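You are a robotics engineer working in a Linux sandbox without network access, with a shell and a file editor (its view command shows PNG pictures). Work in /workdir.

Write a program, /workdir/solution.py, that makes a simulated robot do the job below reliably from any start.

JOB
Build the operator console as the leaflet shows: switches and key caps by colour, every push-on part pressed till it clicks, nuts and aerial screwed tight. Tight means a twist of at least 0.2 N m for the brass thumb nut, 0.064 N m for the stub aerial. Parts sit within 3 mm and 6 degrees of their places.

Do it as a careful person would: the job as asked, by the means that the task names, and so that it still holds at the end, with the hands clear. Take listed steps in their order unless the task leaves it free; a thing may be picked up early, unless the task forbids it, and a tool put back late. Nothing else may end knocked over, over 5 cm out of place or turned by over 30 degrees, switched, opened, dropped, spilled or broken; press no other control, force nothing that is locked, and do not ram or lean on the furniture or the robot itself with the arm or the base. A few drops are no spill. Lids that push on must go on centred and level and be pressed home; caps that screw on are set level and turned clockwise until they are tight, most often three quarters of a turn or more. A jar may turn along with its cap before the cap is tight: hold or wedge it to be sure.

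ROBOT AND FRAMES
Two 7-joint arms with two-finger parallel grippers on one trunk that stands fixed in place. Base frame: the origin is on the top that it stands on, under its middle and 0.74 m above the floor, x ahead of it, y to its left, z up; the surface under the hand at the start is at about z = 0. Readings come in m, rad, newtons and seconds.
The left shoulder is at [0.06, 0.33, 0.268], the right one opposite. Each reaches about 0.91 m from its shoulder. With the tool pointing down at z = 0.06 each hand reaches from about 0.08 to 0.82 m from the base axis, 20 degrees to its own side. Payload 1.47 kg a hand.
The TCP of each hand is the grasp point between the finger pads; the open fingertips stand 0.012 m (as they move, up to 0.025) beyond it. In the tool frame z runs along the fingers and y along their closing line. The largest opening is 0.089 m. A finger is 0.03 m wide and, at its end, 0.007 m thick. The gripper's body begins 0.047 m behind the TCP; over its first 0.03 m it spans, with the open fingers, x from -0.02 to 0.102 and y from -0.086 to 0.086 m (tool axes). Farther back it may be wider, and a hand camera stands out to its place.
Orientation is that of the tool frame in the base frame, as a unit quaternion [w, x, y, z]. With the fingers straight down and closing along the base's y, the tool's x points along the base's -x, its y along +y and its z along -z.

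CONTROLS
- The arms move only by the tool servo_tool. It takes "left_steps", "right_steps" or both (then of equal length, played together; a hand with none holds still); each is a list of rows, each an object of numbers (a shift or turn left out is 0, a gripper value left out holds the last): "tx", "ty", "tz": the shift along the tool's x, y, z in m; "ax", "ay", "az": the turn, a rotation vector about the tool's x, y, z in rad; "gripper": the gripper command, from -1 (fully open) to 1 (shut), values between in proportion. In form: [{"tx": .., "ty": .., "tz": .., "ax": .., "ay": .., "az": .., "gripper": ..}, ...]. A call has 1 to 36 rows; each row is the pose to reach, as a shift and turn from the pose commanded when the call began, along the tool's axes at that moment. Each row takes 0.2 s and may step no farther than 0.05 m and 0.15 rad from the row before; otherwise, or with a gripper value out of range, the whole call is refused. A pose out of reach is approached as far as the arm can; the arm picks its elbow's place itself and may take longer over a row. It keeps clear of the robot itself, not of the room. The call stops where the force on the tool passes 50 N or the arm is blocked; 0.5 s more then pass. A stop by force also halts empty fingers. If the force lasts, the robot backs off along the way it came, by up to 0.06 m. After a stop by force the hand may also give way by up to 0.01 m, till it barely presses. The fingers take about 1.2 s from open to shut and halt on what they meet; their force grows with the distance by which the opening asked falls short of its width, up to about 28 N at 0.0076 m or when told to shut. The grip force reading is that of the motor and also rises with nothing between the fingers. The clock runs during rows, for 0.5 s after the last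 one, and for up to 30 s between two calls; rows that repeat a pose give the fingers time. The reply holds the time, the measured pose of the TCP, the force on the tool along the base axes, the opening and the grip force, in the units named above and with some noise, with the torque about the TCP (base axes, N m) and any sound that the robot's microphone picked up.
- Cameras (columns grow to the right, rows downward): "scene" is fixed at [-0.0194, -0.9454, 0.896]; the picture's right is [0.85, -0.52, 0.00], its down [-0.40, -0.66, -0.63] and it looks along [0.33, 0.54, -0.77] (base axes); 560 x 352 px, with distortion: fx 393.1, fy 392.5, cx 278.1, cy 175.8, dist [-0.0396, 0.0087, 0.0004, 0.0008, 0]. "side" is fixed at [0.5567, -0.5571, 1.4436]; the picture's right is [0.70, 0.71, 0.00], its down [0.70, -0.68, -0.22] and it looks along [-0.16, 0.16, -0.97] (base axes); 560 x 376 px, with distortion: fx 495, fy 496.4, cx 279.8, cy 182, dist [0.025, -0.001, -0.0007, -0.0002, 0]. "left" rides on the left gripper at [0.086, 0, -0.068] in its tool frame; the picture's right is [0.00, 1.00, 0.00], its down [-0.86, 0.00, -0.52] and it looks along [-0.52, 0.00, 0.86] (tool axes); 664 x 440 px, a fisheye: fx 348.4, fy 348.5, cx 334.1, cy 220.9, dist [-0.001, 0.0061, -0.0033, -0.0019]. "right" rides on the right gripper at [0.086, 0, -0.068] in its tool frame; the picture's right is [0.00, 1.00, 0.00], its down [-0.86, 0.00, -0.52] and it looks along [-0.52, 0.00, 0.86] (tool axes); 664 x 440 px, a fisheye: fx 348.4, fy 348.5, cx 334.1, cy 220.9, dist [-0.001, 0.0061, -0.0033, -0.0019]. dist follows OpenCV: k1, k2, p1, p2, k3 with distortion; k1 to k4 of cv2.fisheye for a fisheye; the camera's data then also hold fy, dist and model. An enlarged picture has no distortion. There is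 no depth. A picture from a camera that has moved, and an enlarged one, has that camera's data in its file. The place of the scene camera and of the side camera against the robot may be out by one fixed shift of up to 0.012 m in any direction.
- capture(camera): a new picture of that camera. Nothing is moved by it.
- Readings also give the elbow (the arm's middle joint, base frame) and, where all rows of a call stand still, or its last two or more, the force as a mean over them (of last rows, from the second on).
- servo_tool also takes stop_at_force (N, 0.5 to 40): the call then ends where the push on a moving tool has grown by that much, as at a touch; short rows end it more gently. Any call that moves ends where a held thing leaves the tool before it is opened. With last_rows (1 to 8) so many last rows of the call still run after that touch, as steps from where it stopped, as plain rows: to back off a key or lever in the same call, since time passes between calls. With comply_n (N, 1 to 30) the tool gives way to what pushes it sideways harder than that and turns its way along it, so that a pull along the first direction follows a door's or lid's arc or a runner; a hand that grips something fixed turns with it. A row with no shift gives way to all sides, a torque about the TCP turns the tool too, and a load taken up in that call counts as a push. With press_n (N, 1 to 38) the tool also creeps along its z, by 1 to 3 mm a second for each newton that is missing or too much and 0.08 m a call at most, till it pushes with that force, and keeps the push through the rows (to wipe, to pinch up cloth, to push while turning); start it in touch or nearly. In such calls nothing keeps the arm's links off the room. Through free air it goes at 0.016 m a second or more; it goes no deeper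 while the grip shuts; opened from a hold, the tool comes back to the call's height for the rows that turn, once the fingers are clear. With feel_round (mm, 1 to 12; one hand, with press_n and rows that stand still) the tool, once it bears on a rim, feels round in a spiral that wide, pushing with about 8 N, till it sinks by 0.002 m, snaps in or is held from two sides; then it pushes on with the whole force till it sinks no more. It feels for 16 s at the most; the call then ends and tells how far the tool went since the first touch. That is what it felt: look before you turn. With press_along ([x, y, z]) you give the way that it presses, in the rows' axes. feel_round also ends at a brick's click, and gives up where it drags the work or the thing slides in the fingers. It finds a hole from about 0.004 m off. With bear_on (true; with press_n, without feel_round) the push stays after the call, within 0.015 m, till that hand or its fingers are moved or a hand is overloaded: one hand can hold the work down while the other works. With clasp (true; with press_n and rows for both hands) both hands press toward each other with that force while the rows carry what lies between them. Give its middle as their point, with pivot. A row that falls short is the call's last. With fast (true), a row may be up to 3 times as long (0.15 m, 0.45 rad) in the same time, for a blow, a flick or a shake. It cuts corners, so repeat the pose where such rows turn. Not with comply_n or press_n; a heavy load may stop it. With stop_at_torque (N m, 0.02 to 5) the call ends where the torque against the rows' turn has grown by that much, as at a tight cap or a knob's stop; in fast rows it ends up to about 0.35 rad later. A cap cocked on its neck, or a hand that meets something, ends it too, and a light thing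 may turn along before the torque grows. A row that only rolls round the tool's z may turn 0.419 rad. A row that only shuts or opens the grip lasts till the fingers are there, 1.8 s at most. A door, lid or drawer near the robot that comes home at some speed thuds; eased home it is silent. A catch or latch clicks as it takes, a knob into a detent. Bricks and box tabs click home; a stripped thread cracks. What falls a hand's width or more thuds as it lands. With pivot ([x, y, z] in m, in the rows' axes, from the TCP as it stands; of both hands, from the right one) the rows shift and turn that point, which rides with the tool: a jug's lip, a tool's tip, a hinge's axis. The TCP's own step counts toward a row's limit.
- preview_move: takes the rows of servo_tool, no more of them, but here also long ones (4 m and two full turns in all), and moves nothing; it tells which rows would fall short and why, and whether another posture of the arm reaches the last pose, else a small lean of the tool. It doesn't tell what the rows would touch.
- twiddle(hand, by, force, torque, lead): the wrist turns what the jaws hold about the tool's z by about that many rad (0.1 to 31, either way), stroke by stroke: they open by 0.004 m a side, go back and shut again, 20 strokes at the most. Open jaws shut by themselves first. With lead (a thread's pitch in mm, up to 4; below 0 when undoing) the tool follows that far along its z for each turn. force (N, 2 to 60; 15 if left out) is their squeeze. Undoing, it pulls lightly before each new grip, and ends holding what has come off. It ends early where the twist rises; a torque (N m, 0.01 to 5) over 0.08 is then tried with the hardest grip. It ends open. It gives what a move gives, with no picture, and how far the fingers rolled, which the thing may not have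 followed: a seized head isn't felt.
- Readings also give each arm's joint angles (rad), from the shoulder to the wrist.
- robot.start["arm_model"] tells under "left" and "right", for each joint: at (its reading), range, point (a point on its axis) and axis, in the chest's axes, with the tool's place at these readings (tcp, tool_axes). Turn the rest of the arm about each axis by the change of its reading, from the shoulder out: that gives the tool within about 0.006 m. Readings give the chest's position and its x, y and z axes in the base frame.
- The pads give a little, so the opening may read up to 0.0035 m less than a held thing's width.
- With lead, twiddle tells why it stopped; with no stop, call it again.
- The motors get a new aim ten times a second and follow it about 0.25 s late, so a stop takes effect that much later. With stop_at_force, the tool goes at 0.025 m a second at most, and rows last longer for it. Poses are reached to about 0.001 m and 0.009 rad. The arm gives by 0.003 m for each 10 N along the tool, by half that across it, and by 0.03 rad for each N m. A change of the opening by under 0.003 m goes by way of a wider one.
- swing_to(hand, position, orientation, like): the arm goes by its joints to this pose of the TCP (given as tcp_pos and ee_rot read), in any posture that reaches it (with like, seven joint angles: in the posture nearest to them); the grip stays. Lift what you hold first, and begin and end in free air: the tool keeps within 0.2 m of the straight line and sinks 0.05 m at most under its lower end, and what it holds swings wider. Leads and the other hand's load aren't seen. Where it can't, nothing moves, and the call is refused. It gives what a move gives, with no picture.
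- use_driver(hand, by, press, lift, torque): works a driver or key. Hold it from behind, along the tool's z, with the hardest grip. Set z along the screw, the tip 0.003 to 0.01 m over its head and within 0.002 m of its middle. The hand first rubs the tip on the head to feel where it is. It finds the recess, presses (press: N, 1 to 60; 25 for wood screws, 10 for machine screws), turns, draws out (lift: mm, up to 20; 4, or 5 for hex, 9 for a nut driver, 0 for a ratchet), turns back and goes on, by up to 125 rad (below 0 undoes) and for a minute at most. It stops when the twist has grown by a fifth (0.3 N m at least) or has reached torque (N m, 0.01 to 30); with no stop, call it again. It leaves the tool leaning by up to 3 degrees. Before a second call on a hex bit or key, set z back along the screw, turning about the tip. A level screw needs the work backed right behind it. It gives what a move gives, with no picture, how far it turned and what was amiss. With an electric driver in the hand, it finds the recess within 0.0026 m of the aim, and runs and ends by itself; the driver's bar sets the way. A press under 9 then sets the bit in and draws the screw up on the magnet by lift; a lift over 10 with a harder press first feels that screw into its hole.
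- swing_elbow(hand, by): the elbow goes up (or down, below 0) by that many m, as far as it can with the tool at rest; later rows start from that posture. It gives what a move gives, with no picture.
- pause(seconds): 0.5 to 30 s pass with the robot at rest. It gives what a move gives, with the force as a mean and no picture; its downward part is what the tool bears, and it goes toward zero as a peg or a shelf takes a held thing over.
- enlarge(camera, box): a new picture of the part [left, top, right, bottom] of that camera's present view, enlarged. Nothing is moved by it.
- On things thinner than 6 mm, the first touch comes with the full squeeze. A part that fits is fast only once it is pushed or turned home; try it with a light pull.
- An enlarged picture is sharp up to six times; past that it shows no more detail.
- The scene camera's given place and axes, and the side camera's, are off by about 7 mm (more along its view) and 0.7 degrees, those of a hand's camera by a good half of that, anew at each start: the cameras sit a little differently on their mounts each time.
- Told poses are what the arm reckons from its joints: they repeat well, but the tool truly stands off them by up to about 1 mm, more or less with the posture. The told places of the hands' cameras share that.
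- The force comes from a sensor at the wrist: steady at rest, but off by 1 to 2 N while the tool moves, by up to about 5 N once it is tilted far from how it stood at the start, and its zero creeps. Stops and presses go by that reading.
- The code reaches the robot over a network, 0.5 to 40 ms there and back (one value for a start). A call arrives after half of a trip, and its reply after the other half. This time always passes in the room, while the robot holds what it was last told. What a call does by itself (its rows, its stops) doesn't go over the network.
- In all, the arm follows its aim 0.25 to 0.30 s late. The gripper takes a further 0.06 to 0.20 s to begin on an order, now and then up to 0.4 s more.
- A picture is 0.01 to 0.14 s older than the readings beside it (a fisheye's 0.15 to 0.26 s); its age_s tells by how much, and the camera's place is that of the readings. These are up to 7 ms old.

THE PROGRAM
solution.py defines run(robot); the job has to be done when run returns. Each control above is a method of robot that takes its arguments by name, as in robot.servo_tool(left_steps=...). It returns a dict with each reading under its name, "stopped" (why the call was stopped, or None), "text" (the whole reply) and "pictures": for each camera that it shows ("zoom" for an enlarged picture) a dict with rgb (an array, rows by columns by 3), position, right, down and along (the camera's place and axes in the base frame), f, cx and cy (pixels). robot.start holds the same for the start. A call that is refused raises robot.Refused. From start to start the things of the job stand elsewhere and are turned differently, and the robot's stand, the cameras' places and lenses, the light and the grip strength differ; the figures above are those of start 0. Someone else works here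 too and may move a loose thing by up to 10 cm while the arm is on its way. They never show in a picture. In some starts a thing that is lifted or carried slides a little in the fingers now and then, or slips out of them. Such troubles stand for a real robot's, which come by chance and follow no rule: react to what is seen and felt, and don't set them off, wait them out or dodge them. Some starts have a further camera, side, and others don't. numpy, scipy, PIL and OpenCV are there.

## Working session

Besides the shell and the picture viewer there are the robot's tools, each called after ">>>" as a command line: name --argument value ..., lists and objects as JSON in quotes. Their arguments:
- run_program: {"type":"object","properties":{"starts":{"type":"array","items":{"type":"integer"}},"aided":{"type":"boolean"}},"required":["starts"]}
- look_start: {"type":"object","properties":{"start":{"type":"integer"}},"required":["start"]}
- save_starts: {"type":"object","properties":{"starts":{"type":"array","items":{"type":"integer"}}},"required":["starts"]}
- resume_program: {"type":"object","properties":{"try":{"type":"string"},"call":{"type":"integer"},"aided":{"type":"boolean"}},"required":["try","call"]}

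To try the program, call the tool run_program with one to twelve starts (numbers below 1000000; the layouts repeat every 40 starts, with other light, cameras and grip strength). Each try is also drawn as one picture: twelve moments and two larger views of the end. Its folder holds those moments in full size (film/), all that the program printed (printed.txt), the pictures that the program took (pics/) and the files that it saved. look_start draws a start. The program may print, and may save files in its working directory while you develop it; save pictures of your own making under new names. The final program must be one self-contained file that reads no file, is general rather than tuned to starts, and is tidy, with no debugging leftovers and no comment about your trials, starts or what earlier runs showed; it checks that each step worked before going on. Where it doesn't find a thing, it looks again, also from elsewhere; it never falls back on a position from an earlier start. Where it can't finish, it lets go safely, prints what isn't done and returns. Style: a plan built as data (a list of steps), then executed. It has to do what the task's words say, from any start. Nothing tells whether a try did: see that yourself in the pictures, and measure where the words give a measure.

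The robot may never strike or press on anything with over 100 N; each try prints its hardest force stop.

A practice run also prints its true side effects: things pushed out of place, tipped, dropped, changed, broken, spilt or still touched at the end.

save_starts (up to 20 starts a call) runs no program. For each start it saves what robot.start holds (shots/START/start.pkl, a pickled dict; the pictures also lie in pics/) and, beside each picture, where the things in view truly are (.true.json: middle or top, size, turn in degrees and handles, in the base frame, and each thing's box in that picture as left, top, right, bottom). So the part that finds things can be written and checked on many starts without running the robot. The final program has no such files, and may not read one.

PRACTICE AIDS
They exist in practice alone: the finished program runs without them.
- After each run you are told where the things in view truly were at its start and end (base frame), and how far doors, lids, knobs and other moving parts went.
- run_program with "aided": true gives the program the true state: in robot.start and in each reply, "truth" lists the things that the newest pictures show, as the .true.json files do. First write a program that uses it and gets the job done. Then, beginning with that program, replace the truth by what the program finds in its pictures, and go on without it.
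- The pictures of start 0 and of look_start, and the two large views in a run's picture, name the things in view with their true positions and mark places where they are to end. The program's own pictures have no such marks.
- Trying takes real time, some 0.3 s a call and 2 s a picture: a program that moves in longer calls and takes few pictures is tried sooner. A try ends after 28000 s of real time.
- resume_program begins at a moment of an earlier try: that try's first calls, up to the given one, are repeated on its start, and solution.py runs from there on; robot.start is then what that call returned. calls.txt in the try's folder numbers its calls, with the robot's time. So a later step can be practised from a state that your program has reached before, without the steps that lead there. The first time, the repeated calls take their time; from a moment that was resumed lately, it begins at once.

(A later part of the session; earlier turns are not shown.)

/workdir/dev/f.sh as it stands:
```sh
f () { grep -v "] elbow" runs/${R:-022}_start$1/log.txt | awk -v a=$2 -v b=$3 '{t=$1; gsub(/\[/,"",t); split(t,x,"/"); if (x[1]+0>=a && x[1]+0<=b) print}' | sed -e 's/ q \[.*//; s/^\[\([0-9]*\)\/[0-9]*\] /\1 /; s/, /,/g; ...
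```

View /workdir/tmp/view.png

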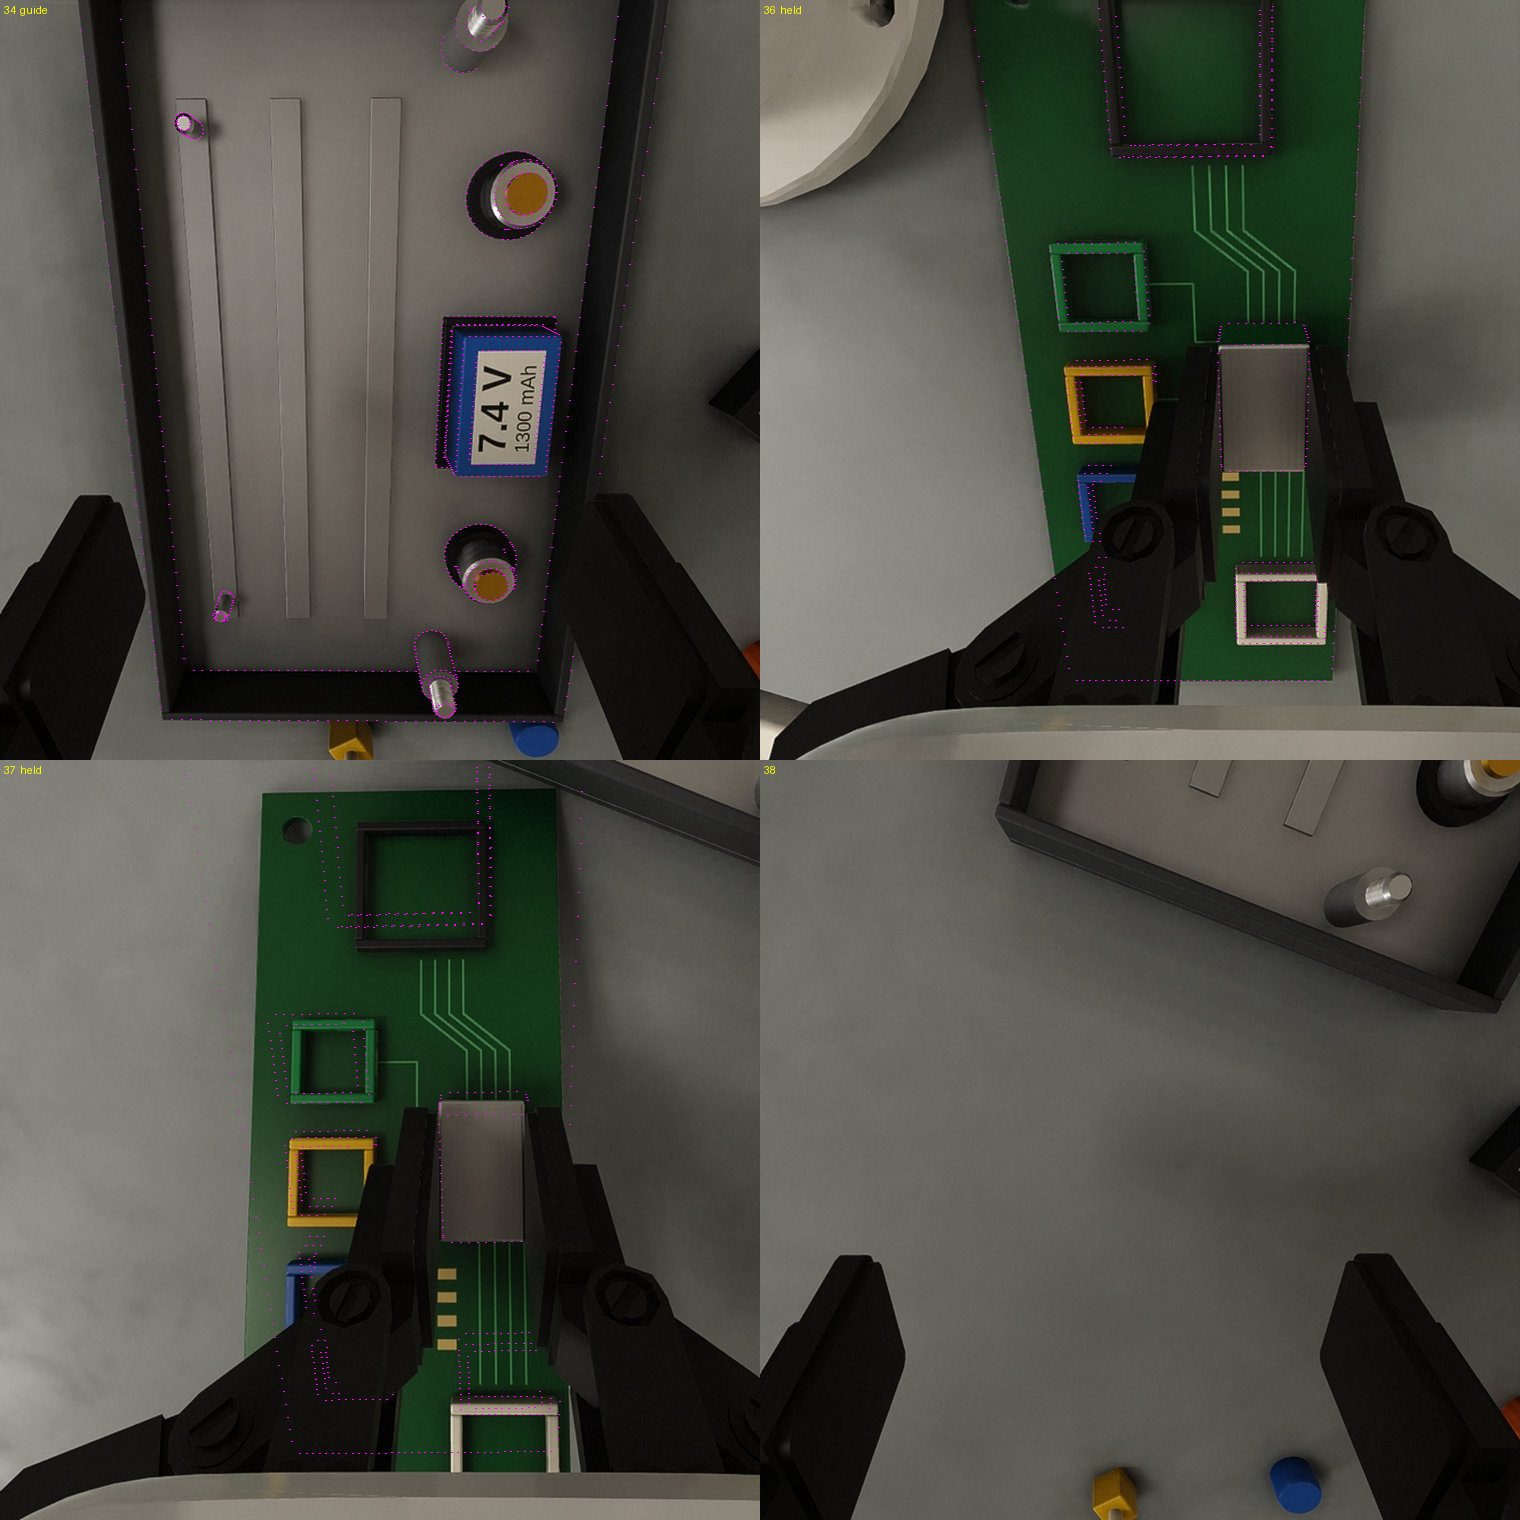

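```bash
cd /workdir; source dev/f.sh; grep "=====" runs/022_start56/log.txt | tail -4; t=$(grep "===== plate" runs/022_start56/log.txt | sed 's/\[\([0-9]*\).*/\1/'); f 56 $t 1500 190 | grep -v "observe" | head -90
```

```text
[558/984] ===== green switch call 466
[648/1096] ===== plate call 545
[924/1510] ===== nut call 737
[1181/1948] ===== nut call 810
648 deck 0.78 [-1.5,-1.0,0.0]mm [0,0,0]
648 guide 0.80 [0.0,-0.0,0.0]mm [0,0,0] v70
648 after 0.85 [0.1,-0.0,0.4]mm [0,0,-1] v70
648 ===== plate call 545
653 deck 0.88 [-0.0,-0.1,0.0]mm [0,0,-1]
653 guide 0.77 [0.5,0.5,0.0]mm [0,0,0] v71
666 measured plate(0.231,0.475,-173;0.95) moved [0.2,0.2] v72
677 held 0.82 [0.011,-0.199,-2.688] free 0.85 [0.1,-0.2,0.3]mm [1,-7,0] v73
679 picked left w 0.0279 [0.23,0.47,0.1,0.13,-0.0]
691 held 0.26 [0.486,0.023,-6.168] free 0.87 [-2.7,0.1,-0.1]mm [5,204,6] v74
691 MISHAP the plate has slid in the fingers
709 set down plate(0.270,0.385,-90;1.00)
714 deck 0.42 [2.5,-1.2,0.0]mm [0,0,-43]
714 guide 0.27 [-0.2,0.4,0.0]mm [0,0,0] v75
720 measured plate(0.271,0.385,-90;0.95) moved [0.6,0.4] v76
732 held 0.84 [-0.211,-0.209,-1.211] free 0.85 [0.1,-0.2,0.4]mm [-3,1,-2] v77
734 picked left w 0.0279 [0.28,0.39,0.1,1.57,-0.0]
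738 held 0.65 [-0.538,0.044,-0.018] free 0.76 [0.3,0.0,0.5]mm [-3,1,-2] v78
743 over 20.30 [0.6,-0.6] F [0,0,-4]
744 touch 17.80 [0.3,-0.4] F [1,-2,-3]
749 press 13.70 [0.4,-0.8] F [-1,-2,5]
760 felt -0.50 [-0.0,-9.3] F [0,-1,-3] ['the left tool went since the first touch: [-0.0004,-0.0088,-0.0144]','stopped in row 6 (left hand): it sank and bears again,or is held from two sides
765 after 0.91 [8.1,0.6,0.6]mm [-4,-1,-6] v79
772 after 0.38 [-0.1,0.6,1.4]mm [-3,1,-6] v80
774 after 0.35 [0.3,1.0,1.1]mm [-1,0,-6] v81
777 after 0.35 [-0.4,1.2,0.8]mm [-2,1,-6] v82
777 MISHAP the plate is no longer where it was
780 fallen plate(0.334,0.074,z32,-93;0.57)[0.032 0.002 0.003] plate(0.334,0.074,z32,-93;0.56)[0.032 0.002 0.003] v83
788 measured plate(0.334,0.074,z32,-93;0.90) moved [-0.1,-0.2] v84
800 picked left w 0.0279 [0.34,0.07,0.1,1.52,-0.0]
816 set down plate(0.270,0.382,-93;1.00)
821 deck 0.41 [0.5,0.7,0.0]mm [0,0,-1]
821 guide 0.25 [-0.1,-0.5,0.0]mm [0,0,0] v85
827 measured plate(0.270,0.383,-93;0.95) moved [0.1,0.2] v86
838 held 0.84 [-0.504,-0.237,0.309] free 0.83 [-0.2,-0.2,0.4]mm [-1,1,-2] v87
840 picked left w 0.0279 [0.28,0.38,0.1,1.52,0.0]
844 held 0.72 [-0.406,0.049,0.615] free 0.77 [0.3,0.1,0.5]mm [-1,1,-3] v88
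846 over 21.00 [-0.2,0.1] F [0,0,-4]
847 touch 17.80 [0.0,-0.2] F [0,0,-3]
850 press 13.80 [0.3,-0.2] F [-1,-1,3]
864 felt 5.40 [0.5,-8.7] F [-1,-1,-2] ['the left tool went since the first touch: [0.0003,-0.0085,-0.0083]','stopped in row 6 (left hand): it sank and bears again,or is held from two sides; 
870 held 0.42 [0.607,0.049,-3.135] free 0.76 [0.7,-0.1,1.5]mm [-17,-21,-3] v89
874 over 20.90 [-0.2,-0.1] F [0,0,-4]
876 touch 18.00 [-0.2,1.0] F [0,0,-3]
879 press 15.50 [0.6,0.1] F [-1,0,4]
886 felt 9.00 [-0.8,-3.3] F [-1,0,-1] ['the left tool went since the first touch: [-0.0014,-0.0036,-0.0064]','stopped in row 6 (left hand): it sank and bears again,or is held from two sides;
892 held 0.40 [0.104,-0.141,2.46] free 0.80 [0.1,0.2,2.0]mm [11,43,-3] v90
894 over 20.00 [0.1,-0.1] F [0,0,-3]
895 touch 16.00 [0.4,-0.1] F [0,0,-4]
899 press 12.40 [0.9,-0.7] F [0,0,4]
912 felt -2.40 [-0.5,-7.7] F [-1,0,-1] ['the left tool went since the first touch: [-0.0016,-0.0069,-0.0147]','stopped in row 6 (left hand): it sank and bears again,or is held from two sides
917 after 0.94 [6.9,0.1,0.2]mm [-3,0,-9] v91
924 after 0.40 [0.5,-0.2,1.3]mm [-3,1,-10] v92
924 ===== nut call 737
930 measured nut(0.419,0.420,0;0.85) moved [-0.4,-0.2] v93
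941 held 0.87 [-0.013,0.16,0.0] free 0.88 [0.5,0.1,-0.6]mm [-1,4,0] v94
943 picked left w 0.0252 [0.42,0.42,0.1,3.14,0.0]
947 held 0.88 [-0.032,0.005,-0.0] free 0.88 [0.1,-0.0,-0.3]mm [-2,10,0] v95
947 deck 0.22 [0.4,1.6,0.0]mm [0,0,-7]
947 MISHAP the shell is no longer where it was
958 set down nut(0.360,0.262,102;1.00)
971 measured nut(0.360,0.261,0;0.87) moved [0.4,-1.0] v97
982 held 0.89 [0.051,0.161,0.0] free 0.90 [0.8,0.1,-0.7]mm [0,-5,0] v98
983 picked left w 0.0261 [0.36,0.26,0.1,-2.75,0.0]
987 held 0.88 [-0.023,0.014,0.0] free 0.87 [0.0,-0.0,-0.2]mm [-2,8,0] v99
987 deck 0.86 [-0.3,0.7,0.0]mm [0,0,-2]
987 guide 0.49 [1.2,-0.8,-0.0]mm [0,0,0] v99
987 held 0.89 [-0.55,-0.028,-0.0] free 0.87 [0.0,-0.1,-0.7]mm [-3,8,0] v99
989 over 11.00 [-0.2,-0.2] F [0,0,-1]
990 touch 7.70 [-0.3,0.3] F [1,0,-3]
992 press 7.70 [-0.3,0.3] F [-2,1,3]
1055 turn 3.30 [-0.3,0.3] F [0,0,0] ['fingers rolled: 18.151']
1120 turn 0.30 [0.2,0.3] F [0,0,0] ['fingers rolled: 15.882']
1179 turn -1.20 [0.8,0.2] F [0,0,0] ['fingers rolled: 6.562','stopped: the twist at the wrist rose to the torque asked for']
1181 deck 0.88 [-2.1,0.3,0.0]mm [0,0,5]
1181 guide 0.72 [-0.1,0.1,-0.0]mm [0,0,0] v100
1181 after 0.82 [0.7,0.1,1.2]mm [0,0,0] v100
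1181 ===== nut call 810
1187 measured nut(0.564,0.337,-0;0.84) moved [-0.2,-0.0] v101
1194 held 0.88 [0.096,0.143,-0.0] free 0.89 [0.9,0.1,-0.9]mm [0,4,0] v102
1196 picked left w 0.0261 [0.56,0.34,0.1,-3.14,-0.0]
1202 held 0.90 [-0.025,0.024,0.0] free 0.91 [0.2,0.0,-0.4]mm [1,11,0] v103
1202 deck 0.74 [0.6,-0.2,0.0]mm [0,0,-1]
1202 guide 0.46 [0.1,0.3,-0.0]mm [0,0,-1] v103
1202 held 0.91 [-0.5,-0.162,0.0] free 0.93 [0.1,-0.2,-0.9]mm [-1,13,0] v103
1206 over 10.90 [0.5,0.3] F [0,0,-1]
1207 touch 9.70 [0.3,0.1] F [0,0,0]
1209 press 9.70 [0.4,-0.1] F [-1,2,3]
1273 turn 9.00 [0.6,-0.7] F [0,0,0] ['fingers rolled: 18.85']
1344 turn 9.10 [0.4,-0.5] F [0,0,0] ['fingers rolled: 15.708']
```

View /workdir/runs/022_start56/film.png

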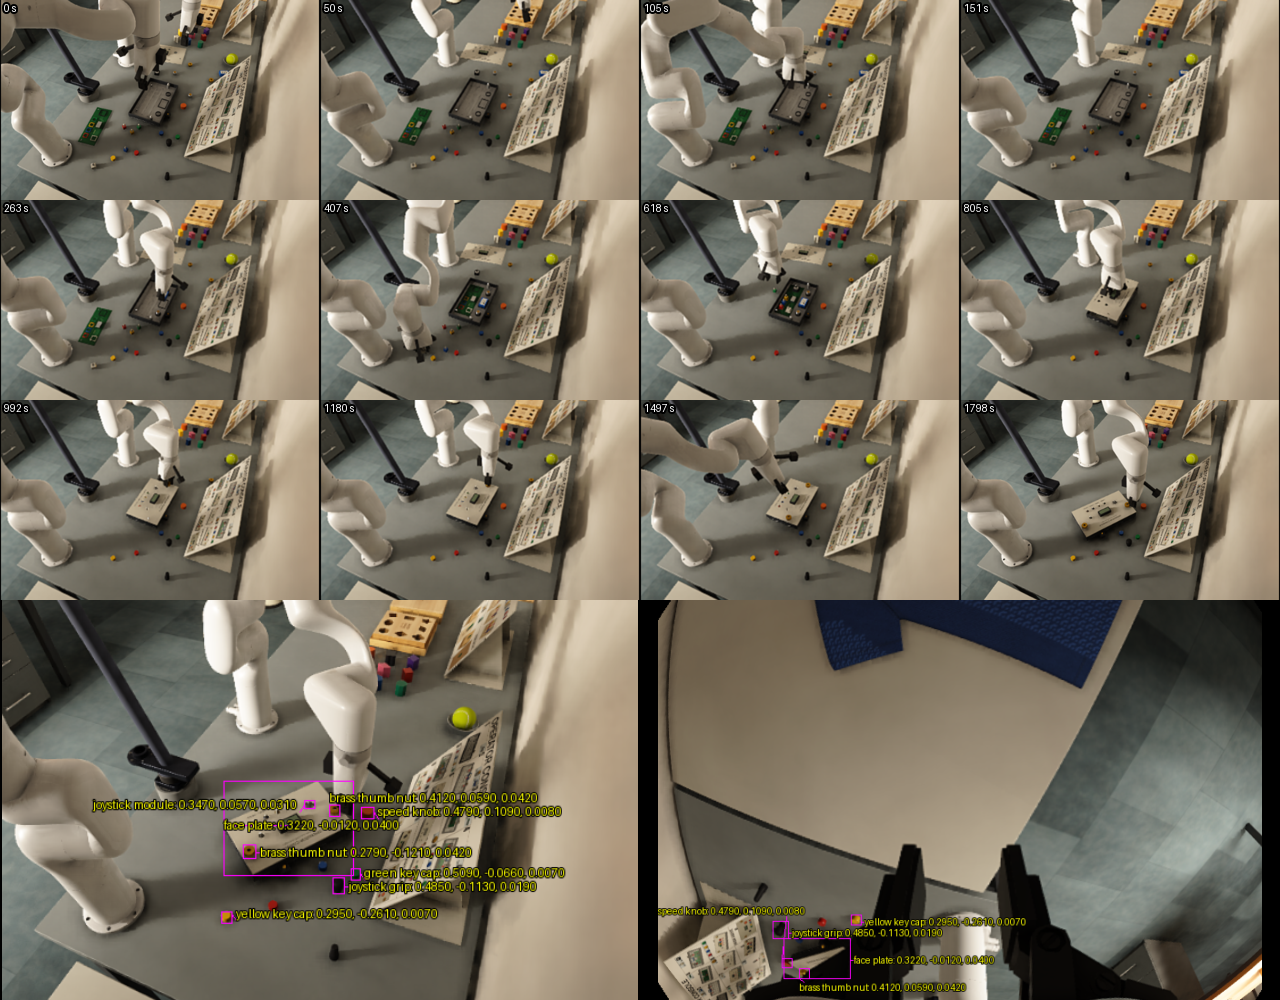

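```bash
cd /workdir; source dev/f.sh; f 56 1344 1620 210 | grep -v "observe" | head -50; echo; echo 58; t=$(grep "===== aerial" runs/022_start58/log.txt | sed 's/\[\([0-9]*\).*/\1/'); f 58 $t 2400 170 | grep -v "observe" | head -70
```

```text
1344 turn 9.10 [0.4,-0.5] F [0,0,0] ['fingers rolled: 15.708']
1415 turn 10.80 [-2.0,0.8] F [0,0,0] ['fingers rolled: 7.662','stopped: the grip shut on nothing']
1423 turn 10.70 [0.3,0.8] F [0,0,0] ['fingers rolled: 0.0','stopped: the jaws are shut,and hold nothing']
1428 turn 10.90 [-0.1,-0.6] F [0,0,0] ['fingers rolled: 0.0','stopped: the jaws are shut,and hold nothing']
1434 undo 11.70 [-0.1,-0.3] F [0,0,0] ['fingers rolled: 0.0','stopped: the jaws are shut,and hold nothing']
1437 MISHAP the nut is no longer where it was
1454 comb nut(0.360,-0.038,z42,0;0.85) nut(0.360,-0.038,z43,0;0.85) upturned nut(0.360,-0.039,z43,-0;0.67) upturned nut(0.360,-0.040,z34,0;0.58) lying nut(0.360,-0.038,z43,128;0.12) lying nut(0.360,-0.038,z43,1
1467 measured nut(0.362,-0.035,z42,0;0.38) moved [2.1,3.1] v105
1480 MISHAP the nut is no longer where it was
1486 comb nut(0.360,-0.041,z34,0;0.84) nut(0.360,-0.041,z34,0;0.84) nut(0.361,-0.040,z43,-0;0.80) nut(0.361,-0.040,z43,-0;0.80) upturned nut(0.360,-0.041,z43,-0;0.50) upturned nut(0.360,-0.041,z43,0;0.50) v106
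1500 measured nut(0.360,-0.042,z34,0;0.62) moved [-0.1,-0.4] v107
1512 MISHAP the right hand was stopped on its way
1514 !! servo_tool stopped in row 2 (right hand): the held thing left the tool; the commanded pose is now the measured one []
1515 MISHAP the nut is no longer where it was
1519 comb nut(0.355,-0.045,z34,0;0.85) nut(0.355,-0.045,z34,-0;0.85) upturned nut(0.355,-0.045,z34,-0;0.70) upturned nut(0.355,-0.045,z34,0;0.70) lying nut(0.357,-0.045,z34,-2;0.22) lying nut(0.357,-0.046,z34,-
1543 measured nut(0.355,-0.045,z34,-0;0.60) moved [-0.6,-0.7] v109
1554 MISHAP the left hand was stopped on its way
1556 !! servo_tool stopped in row 3 (left hand): the held thing left the tool; the commanded pose is now the measured one []
1558 MISHAP the nut is no longer where it was
1571 comb nut(0.355,-0.054,z34,0;0.75) nut(0.355,-0.054,z34,0;0.75) upturned nut(0.354,-0.054,z34,0;0.43) upturned nut(0.354,-0.054,z34,0;0.43) lying nut(0.356,-0.056,z34,-55;0.15) lying nut(0.356,-0.056,z34,-5
1584 measured nut(0.355,-0.055,z34,-0;0.50) moved [0.0,-0.9] v111
1596 picked right w 0.0252 [0.35,-0.06,0.09,-1.96,-0.0]
1608 !! servo_tool stopped in row 3 (right hand): the held thing left the tool; the commanded pose is now the measured one []
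1609 MISHAP the nut is no longer where it was
1615 comb nut(0.276,-0.109,0;0.37) nut(0.276,-0.109,0;0.37) upturned nut(0.277,-0.109,0;0.20) upturned nut(0.277,-0.109,0;0.20) lying nut(0.280,-0.109,-14;0.15) lying nut(0.279,-0.110,-31;0.14) v112

58
1331 deck 0.83 [0.1,0.2,0.0]mm [0,0,-1]
1331 guide 0 [0.0,0.0,0.0]mm [0,0,0] v103
1331 after 0.97 [-0.1,-0.3,-1.0]mm [0,0,0] v103
1331 ===== aerial call 818
1339 measured aerial(0.567,-0.113,-0;0.85) moved [-0.5,-0.2] v104
1350 held 0.94 [-0.28,-0.06,-0.0] free 0.93 [-0.8,0.2,0.7]mm [8,-2,0] v105
1352 picked right w 0.0179 [0.57,-0.11,0.11,-1.18,0.0]
1357 held 0.92 [-0.102,-0.024,-0.0] free 0.90 [-0.4,0.3,0.6]mm [9,-2,0] v106
1357 deck 0.80 [-3.5,-0.6,-0.0]mm [0,0,0]
1357 guide 0.29 [1.5,0.1,0.0]mm [0,0,0] v106
1357 held 0.89 [0.454,0.154,0.0] free 0.90 [-0.1,0.5,0.9]mm [8,-2,0] v106
1361 over 9.00 [0.3,-1.0] F [0,0,0]
1362 touch 7.20 [0.7,-0.8] F [0,0,1]
1364 press 7.10 [0.7,-0.5] F [0,-1,3]
1385 turn 4.40 [-0.7,-1.0] F [0,0,1] ['fingers rolled: 3.491','stopped: the grip shut on nothing']
1388 turn 4.30 [0.0,-0.1] F [0,0,0] ['fingers rolled: 0.0','stopped: the jaws are shut,and hold nothing']
1391 turn 4.30 [0.1,-0.1] F [0,0,0] ['fingers rolled: 0.0','stopped: the jaws are shut,and hold nothing']
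1394 turn 4.20 [0.0,-0.1] F [0,0,0] ['fingers rolled: 0.0','stopped: the jaws are shut,and hold nothing']
1397 turn 4.20 [0.0,-0.1] F [0,0,0] ['fingers rolled: 0.0','stopped: the jaws are shut,and hold nothing']
1401 undo 4.10 [-0.1,-0.1] F [0,0,0] ['fingers rolled: 0.0','stopped: the jaws are shut,and hold nothing']
1404 MISHAP the aerial is no longer where it was
1416 swung right
1423 comb aerial(0.405,0.107,0;0.46) aerial(0.405,0.107,0;0.46) aerial(0.405,0.107,-0;0.46) aerial(0.405,0.107,0;0.46) lying aerial(0.391,0.103,-159;0.33) lying aerial(0.
1450 MISHAP the aerial is no longer where it was
1464 comb lying aerial(0.391,0.106,-168;0.28) lying aerial(0.391,0.106,-168;0.28) aerial(0.407,0.109,0;0.16) aerial(0.407,0.109,0;0.16) lying aerial(0.375,0.042,93;0.15) 
1478 comb lying aerial(0.392,0.109,-171;0.42) lying aerial(0.392,0.109,-171;0.42) lying aerial(0.394,0.109,-172;0.34) aerial(0.379,0.105,-0;0.14) aerial(0.266,0.210,z74,0
1503 comb lying aerial(0.397,0.101,-166;0.23) lying aerial(0.397,0.101,-166;0.23) lying aerial(0.503,0.118,90;0.15) lying aerial(0.503,0.118,90;0.15) lying aerial(0.501,0
1516 comb lying aerial(0.396,0.106,-169;0.26) lying aerial(0.396,0.106,-169;0.26) lying aerial(0.396,0.106,-169;0.26) aerial(0.380,0.069,-0;0.23) aerial(0.380,0.069,-0;0.
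1537 comb lying aerial(0.361,0.242,-94;0.34) lying aerial(0.514,0.339,90;0.19) lying aerial(0.514,0.339,90;0.19) aerial(0.405,0.111,-0;0.10) lying aerial(0.686,0.239,72;0
1537 picked NONE
1551 picked NONE
1570 MISHAP the aerial is no longer where it was
1582 comb lying aerial(0.390,0.106,-167;0.40) aerial(0.406,0.110,0;0.38) lying aerial(0.374,0.040,95;0.14) lying aerial(0.374,0.040,95;0.14) lying aerial(0.374,0.040,95;0
1596 comb lying aerial(0.397,0.109,-175;0.19) lying aerial(0.397,0.109,-175;0.19) lying aerial(0.397,0.109,-175;0.19) lying aerial(0.397,0.109,-175;0.19) aerial(0.265,0.2
1619 comb aerial(0.377,0.054,0;0.17) lying aerial(0.365,0.026,88;0.16) lying aerial(0.365,0.026,88;0.16) lying aerial(0.387,0.104,177;0.13) lying aerial(0.500,0.068,90;0.
1634 comb lying aerial(0.235,0.000,-3;0.16) lying aerial(0.235,0.000,-3;0.16) lying aerial(0.235,0.000,-3;0.16) lying aerial(0.235,0.000,-3;0.16) aerial(0.378,0.092,z22,-
1654 swung right
1659 comb lying aerial(0.394,0.109,-173;0.35) lying aerial(0.394,0.109,-173;0.35) lying aerial(0.514,0.341,90;0.16) lying aerial(0.514,0.341,90;0.16) lying aerial(0.379,0
1659 picked NONE
1681 MISHAP the aerial is no longer where it was
1687 comb lying aerial(0.391,0.104,-159;0.34) lying aerial(0.391,0.104,-159;0.34) aerial(0.406,0.108,0;0.23) lying aerial(0.375,0.040,94;0.19) lying aerial(0.375,0.040,94
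1703 comb lying aerial(0.400,0.110,-173;0.29) lying aerial(0.400,0.110,-173;0.29) lying aerial(0.400,0.110,-173;0.28) aerial(0.264,0.213,z74,0;0.05) aerial(0.264,0.213,z7
1724 swung left
1733 comb lying aerial(0.398,0.102,-166;0.23) lying aerial(0.398,0.102,-166;0.23) lying aerial(0.381,0.068,-151;0.21) aerial(0.375,0.015,-0;0.13) aerial(0.379,0.054,-0;0.
1758 comb lying aerial(0.395,0.106,-166;0.35) lying aerial(0.376,0.228,-90;0.24) lying aerial(0.376,0.222,88;0.23) lying aerial(0.392,0.100,z22,-166;0.23) lying aerial(0.
1773 comb lying aerial(0.390,0.108,-173;0.46) lying aerial(0.390,0.108,-173;0.46) lying aerial(0.514,0.340,90;0.18) lying aerial(0.514,0.340,90;0.18) aerial(0.414,0.117,-
1773 picked NONE
1787 picked NONE
1790 picked NONE
1792 picked NONE
1802 MISHAP the aerial is no longer where it was
1808 comb lying aerial(0.391,0.106,-167;0.40) lying aerial(0.391,0.106,-167;0.40) aerial(0.406,0.112,0;0.33) aerial(0.406,0.112,-0;0.33) lying aerial(0.375,0.038,94;0.22)
1823 comb lying aerial(0.400,0.109,-174;0.19) lying aerial(0.400,0.109,-174;0.19) lying aerial(0.400,0.109,-174;0.19) aerial(0.381,0.114,0;0.13) aerial(0.265,0.211,z74,0;
1843 swung left
1850 comb lying aerial(0.393,0.100,23;0.24) lying aerial(0.363,0.026,90;0.23) lying aerial(0.399,0.102,-164;0.20) lying aerial(0.500,0.063,90;0.12) lying aerial(0.500,0.0
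1877 comb lying aerial(0.399,0.107,-165;0.26) lying aerial(0.399,0.107,-165;0.26) aerial(0.383,0.097,-0;0.25) lying aerial(0.392,0.100,z22,-166;0.24) lying aerial(0.392,0
1893 comb lying aerial(0.394,0.108,-168;0.55) lying aerial(0.394,0.108,-168;0.55) lying aerial(0.514,0.341,90;0.16) lying aerial(0.514,0.341,90;0.16) lying aerial(0.378,0
1893 picked NONE
1907 picked NONE
1916 MISHAP the aerial is no longer where it was
1923 comb aerial(0.406,0.110,0;0.32) lying aerial(0.391,0.104,-160;0.29) aerial(0.372,0.241,0;0.09) aerial(0.372,0.241,0;0.09) lying aerial(0.375,0.040,92;0.08) lying aer
1937 comb lying aerial(0.394,0.109,-172;0.32) lying aerial(0.394,0.109,-172;0.32) lying aerial(0.398,0.110,-172;0.19) lying aerial(0.398,0.110,-172;0.19) aerial(0.382,0.1
1956 swung left
1963 comb lying aerial(0.397,0.101,-165;0.28) aerial(0.416,0.102,0;0.10) lying aerial(0.365,0.044,85;0.09) aerial(0.625,0.118,0;0.00) aerial(0.622,0.018,0;0.00) aerial(0.
1979 comb lying aerial(0.237,-0.001,-3;0.24) lying aerial(0.237,-0.001,-3;0.24) lying aerial(0.397,0.104,-160;0.19) lying aerial(0.397,0.104,-160;0.19) aerial(0.380,0.069
1999 swung right
2006 comb lying aerial(0.514,0.341,90;0.19) lying aerial(0.513,0.327,90;0.19) aerial(0.406,0.114,-0;0.10) lying aerial(0.683,0.237,72;0.00) lying aerial(0.683,0.237,72;0.
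2006 picked NONE
2023 picked NONE
2026 picked NONE
```

```bash
cd /workdir/dev; python3 view.py 022_start58 103 106 107 108; cp ../tmp/view.png ../tmp/v58.png; python3 view.py 022_start56 75 103 104 105; cp ../tmp/view.png ../tmp/v56.png; cd ..; source dev/f.sh; f 58 250 420 170 | grep -n -i "board\|deck\|guide\|MISHAP" | head -20
```

```text
7:297 deck 0.81 [-0.8,0.1,-0.0]mm [0,0,0]
8:297 guide 0.81 [-0.0,-0.0,-0.0]mm [0,0,0] v30
12:308 deck 0.81 [0.0,-0.2,0.0]mm [0,0,0]
13:308 guide 0.81 [0.0,0.0,-0.0]mm [0,0,0] v31
20:332 deck 0.89 [0.1,-0.2,-0.0]mm [0,0,0]
21:332 guide 0.90 [-0.0,-0.0,0.0]mm [0,0,0] v34
26:345 deck 0.44 [-3.6,0.9,-0.0]mm [0,0,0]
27:345 guide 0.45 [-0.0,-0.0,0.0]mm [0,0,0] v35
29:345 ===== board call 258
30:362 deck 0.29 [1.3,0.6,0.0]mm [0,0,3]
31:362 MISHAP the shell is no longer where it was
33:392 deck 0.80 [0.6,0.6,0.0]mm [0,0,4]
34:392 guide 0.82 [-0.0,-0.0,0.0]mm [0,0,0] v38
35:403 measured board(0.169,-0.182,105;0.83) moved [-0.5,0.8] v39
```

View /workdir/tmp/v58.png

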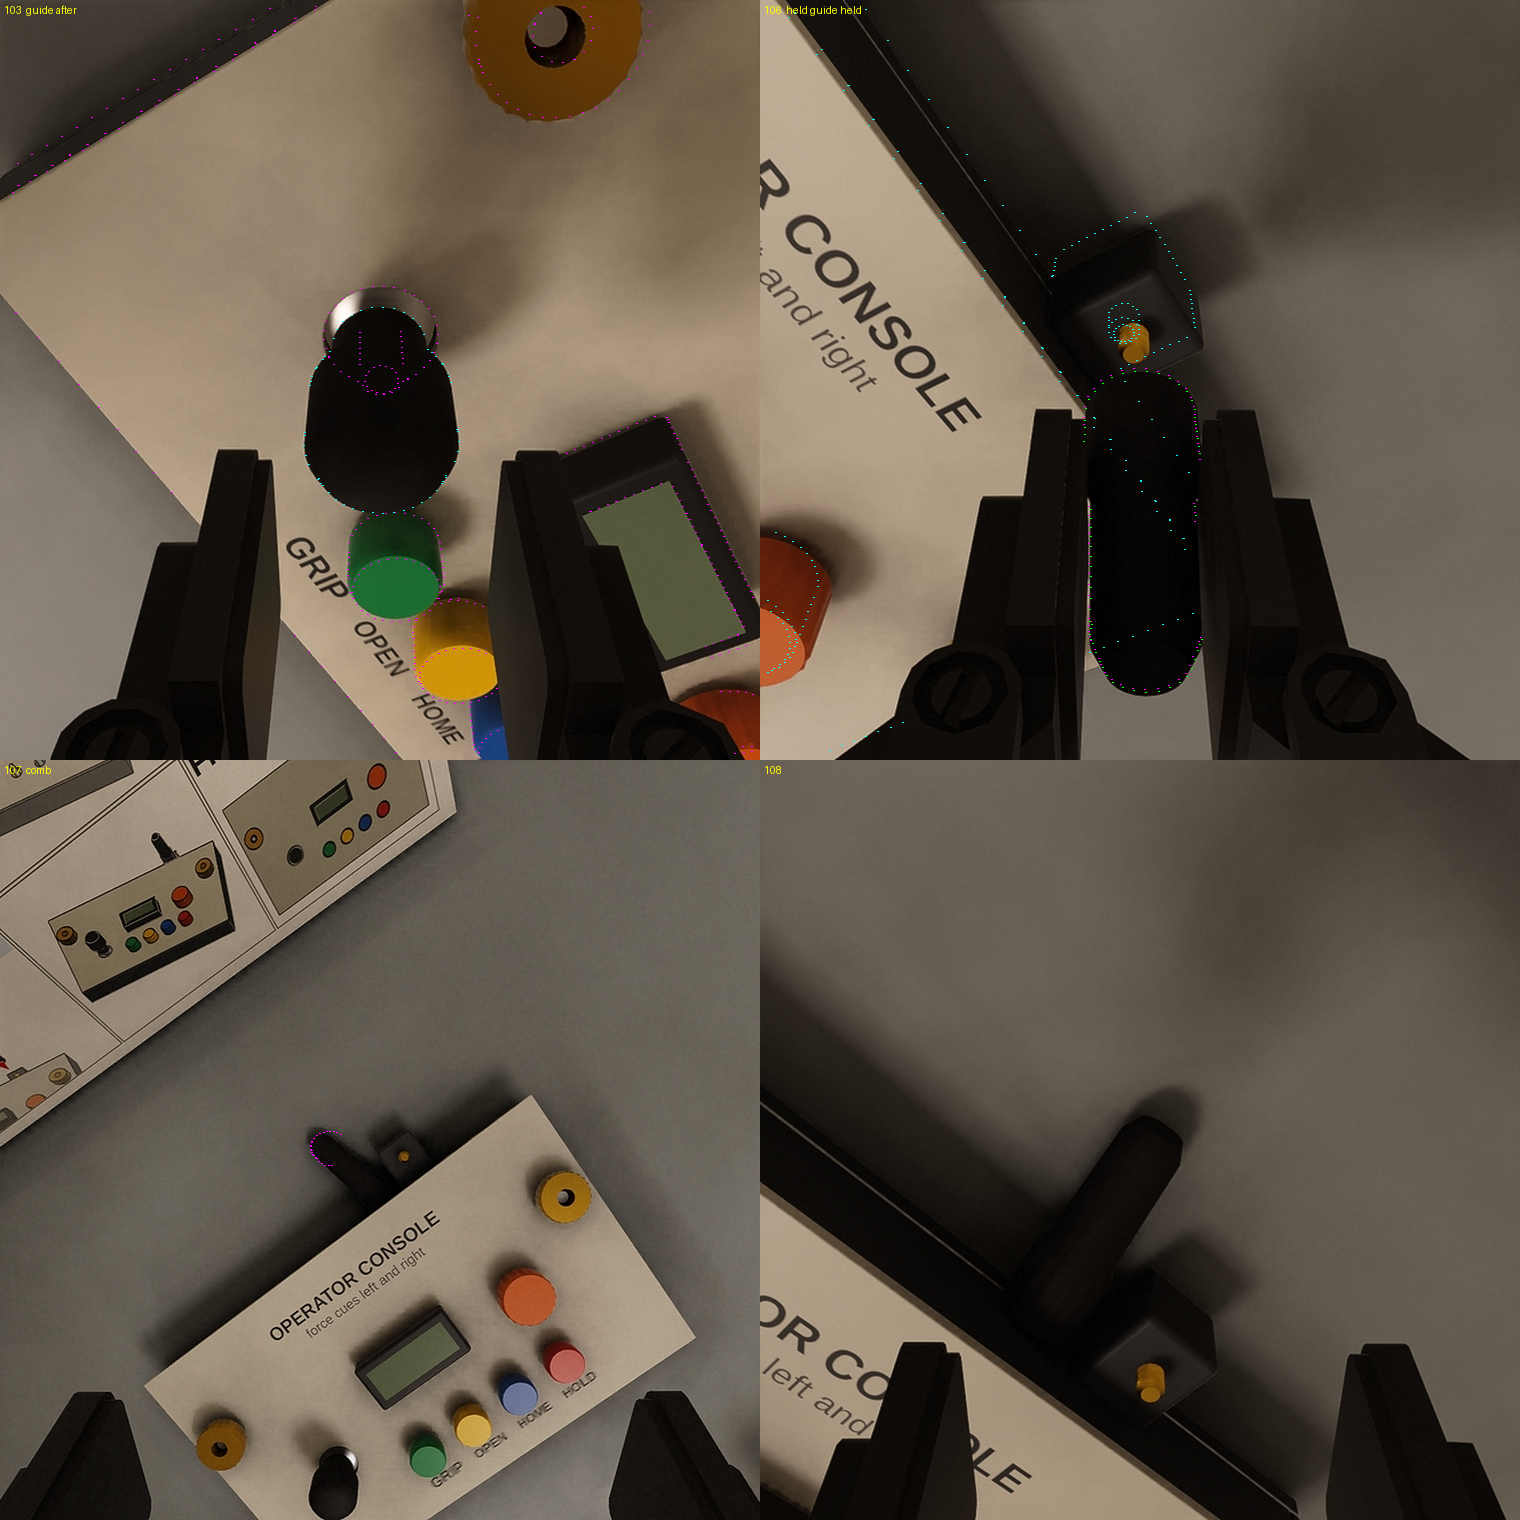

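View /workdir/tmp/v56.png

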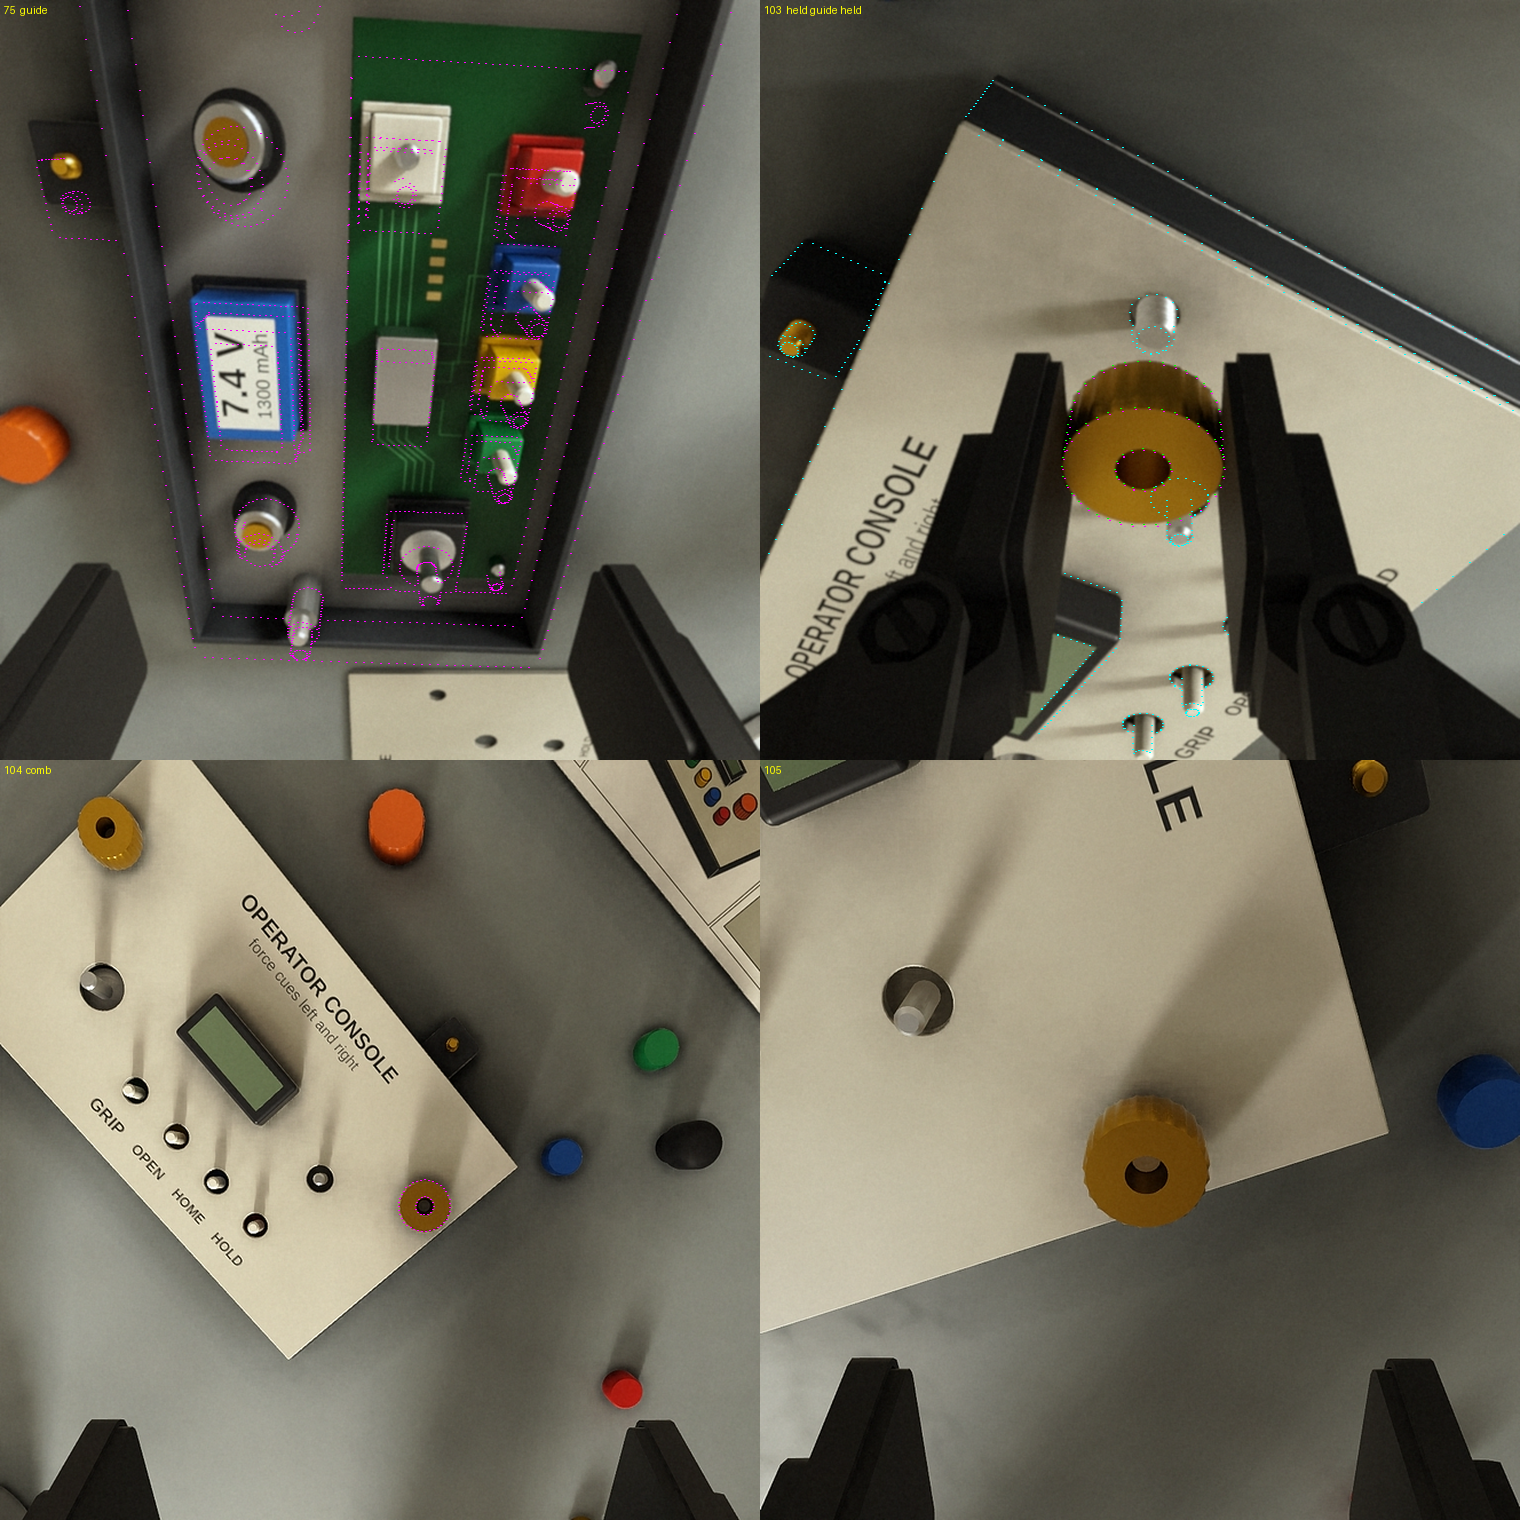

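```bash
cd /workdir; source dev/f.sh; tail -22 runs/022_start32/log.txt | cut -c1-220; echo; f 75 250 330 200 | head -30; grep survey runs/022_start75/log.txt | cut -c1-900; echo; for r in runs/018_start* runs/022_start*; do grep -E "] (=====|press |turn)" $r/log.txt | awk '/=====/{on=($3=="nut"||$3=="aerial"); if(on) printf " | %s", substr($3,1,1); next} on{printf " %s",$3}' ; echo; done
```

```text
[411/795] elbow right [-0.8, -0.7] [-0.7, -0.4] [0.3, 0.0, 0.0] 
[412/800] measured red switch(0.272,-0.450,29;0.85) moved [0.1, 0.0] v46
[421/813] held 0.49 [0.335, -0.378, -3.153] free 0.45 [1.3, -0.4, -1.4]mm [-10, 20, -6]mrad v47
[422/815] picked right w 0.0147 gf 27.40 [0.27, -0.45, 0.1, -2.63, 0.0] q [-0.2, -0.6, -0.4, 3.0, -0.4, 0.8, -0.8]
[426/820] elbow right [-1.1, -0.4] [-1.1, -0.4] [0.2, -0.2, 0.1] 
[428/824] held 0.46 [0.265, 0.246, 1.228] free 0.54 [-1.2, 0.4, 0.9]mm [6, 7, 3]mrad v48
[428/825] deck 0.97 [0.4, -0.0, 0.0]mm [0, 0, 0]mrad
[428/825] guide 0.97 [-0.0, -0.0, 0.0]mm [0, 0, 0]mrad v48
[428/825] held 0.43 [-0.596, 0.211, 2.211] free 0.48 [-1.5, 1.0, 1.0]mm [25, 3, 6]mrad v48
[433/831] over 6.20 [-0.5, 0.3] F [0, 0, 0] ['head pan, tilt: [-0.461, 1.065]']
[434/833] touch 0.10 [-0.4, -0.1] F [0, 0, 0] ['head pan, tilt: [-0.461, 1.065]', 'heard: snap']
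[440/843] deck 0.95 [0.1, -0.1, 0.0]mm [0, 0, 0]mrad
[440/843] guide 0.95 [0.0, 0.0, 0.0]mm [0, 0, 0]mrad v49
[440/843] after 0.83 [0.0, 0.0, 0.3]mm [0, 0, -3]mrad v49
[440/843] ===== blue switch call 334
[448/854] measured blue switch(0.419,-0.543,76;0.71) moved [0.1, -0.3] v50
[457/865] held 0.47 [0.343, -0.197, -3.935] free 0.49 [-0.2, 0.0, 0.3]mm [-32, 48, -23]mrad v51
[458/867] picked right w 0.0154 gf 27.90 [0.42, -0.54, 0.1, 2.89, -0.0] q [1.1, -0.6, -1.6, 2.4, -0.8, 0.9, 0.3]
[462/874] elbow right [-0.5, -1.5] [-0.3, -1.8] [0.5, 0.4, -0.2] 
[462/874] REFUSED swing_to it found no way there; nothing moved
[464/877] REFUSED swing_to it found no way there; nothing moved
[465/878] end

250 observe [0.649,-0.144] v33
250 picked NONE
253 observe [0.649,-0.144] v34
253 MISHAP no good hold on the battery was found
253 picked NONE
256 observe [0.649,-0.144] v35
256 picked NONE
259 observe [0.649,-0.144] v36
259 picked NONE
262 observe [0.649,-0.144] v37
262 picked NONE
264 observe [0.649,-0.144] v38
264 picked NONE
267 observe [0.649,-0.144] v39
267 picked NONE
270 observe [0.649,-0.144] v40
270 MISHAP no good hold on the battery was found
270 picked NONE
273 observe [0.649,-0.144] v41
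273 picked NONE
276 observe [0.649,-0.144] v42
276 picked NONE
278 observe [0.649,-0.144] v43
278 picked NONE
281 observe [0.649,-0.144] v44
281 picked NONE
284 observe [0.649,-0.144] v45
284 picked NONE
287 observe [0.649,-0.144] v46
287 MISHAP no good hold on the battery was found
[134/320] survey ball(0.667,-0.037,-0;0.29) board(0.095,-0.526,132;0.84) plate(0.258,-0.107,-112;0.70) leaflet(0.659,-0.411,-90;0.71) nut(0.424,-0.085,-0;0.85) nut(0.444,-0.227,-0;0.88) motor(0.591,-0.153,-0;0.50) battery(0.649,-0.144,89;0.81) encoder(0.324,-0.576,7;0.42) green cap(0.478,-0.658,0;0.97) motor(0.478,-0.415,0;0.59) yellow cap(0.315,-0.746,-0;0.91) red switch(0.313,-0.677,23;0.90) green switch(0.366,-0.694,72;0.83) blue switch(0.410,-0.814,6;0.74) knob(0.486,-0.508,-0;0.85) aerial(0.501,-0.829,-0;0.95) blue cap(0.524,-0.587,0;0.88) grip(0.595,-0.733,0;0.93) yellow switch(0.279,-0.639,76;0.86) grip(0.213,0.187,0;0.35) red cap(0.527,-0.643,-0;0.92) joystick(0.505,-0.272,-7;0.72)

 | n 7.40 3.80 -0.60 -3.80 | n 7.70 3.70 -0.50 -1.40 | a 3.00 -0.40 -1.10
 | n 7.60 3.40 0.70 -1.70 | n 7.70 4.00 2.90 1.30 | a 3.30 -0.80 -1.30
 | n 8.10 5.20 3.00 1.80 | n 7.50 3.00 -1.10 -3.50 | a 5.40 1.70 1.10
 | n 7.70 4.70 1.30 -0.30 -2.20 | n 8.00 6.00 3.80 3.30 | a 3.10 -0 -0.90
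 | n 7.50 4.00 1.00 0.60 | n 7.60 3.30 1.20 0 | a 3.10 -1.30 -1.60
 | n 7.60 4.30 0.50 1.10 | n 7.80 4.20 0.80 -0.30 | a 3.10 0.40 0.10
 | n 7.60 2.30 -1.50 -2.40 | n 8.10 4.10 2.40 1.70 | a 3.30 0.90 0.40


 | n 7.70 3.20 -1.20 -3.90 | n 7.80 4.60 2.00 1.30 | a 5.90 2.20 1.00

 | n 7.70 3.40 0.90 0.20 | n 7.90 4.30 1.60 1.50 | a 3.30 0.50 0.80

 | n 7.70 4.50 2.30 1.10 | n 7.70 4.70 0.10 -0.70 | a 3.20 0 -0.80
 | n 7.50 3.00 -1.20 -3.20 | n 7.30 2.40 -0.90 -3.60
 | n 7.40 4.20 0.40 -1.50 | n 7.60 3.70 -1.40 -3.40 | a 2.90 1.10 0.50
 | n 7.70 3.80 0.70 -0.80 | n 7.90 4.80 1.60 0.30 | a 3.30 0.60 0.60
 | n 7.70 3.20 1.00 -0.80 | n 7.50 4.80 4.30 5.90 6.80 | a 3.40 1.90 1.80

 | n 7.90 2.30 -2.10 -3.70 | n 8.20 4.00 0.50 -0.60 -4.70 | a 3.50 0.80 0.60
 | n 7.70 3.30 0.30 -1.20 | n 9.70 9.00 9.10 10.80 10.70 10.90
 | n 9.10 4.60 2.30 0.50 | n 7.80 3.80 1.30 -0.70 | a 7.10 4.40 4.30 4.30 4.20 4.20
 | n 8.00 6.30 3.70 2.90 | n 7.50 4.70 3.10 3.80 | a 5.40 -0.30 -0.90
```

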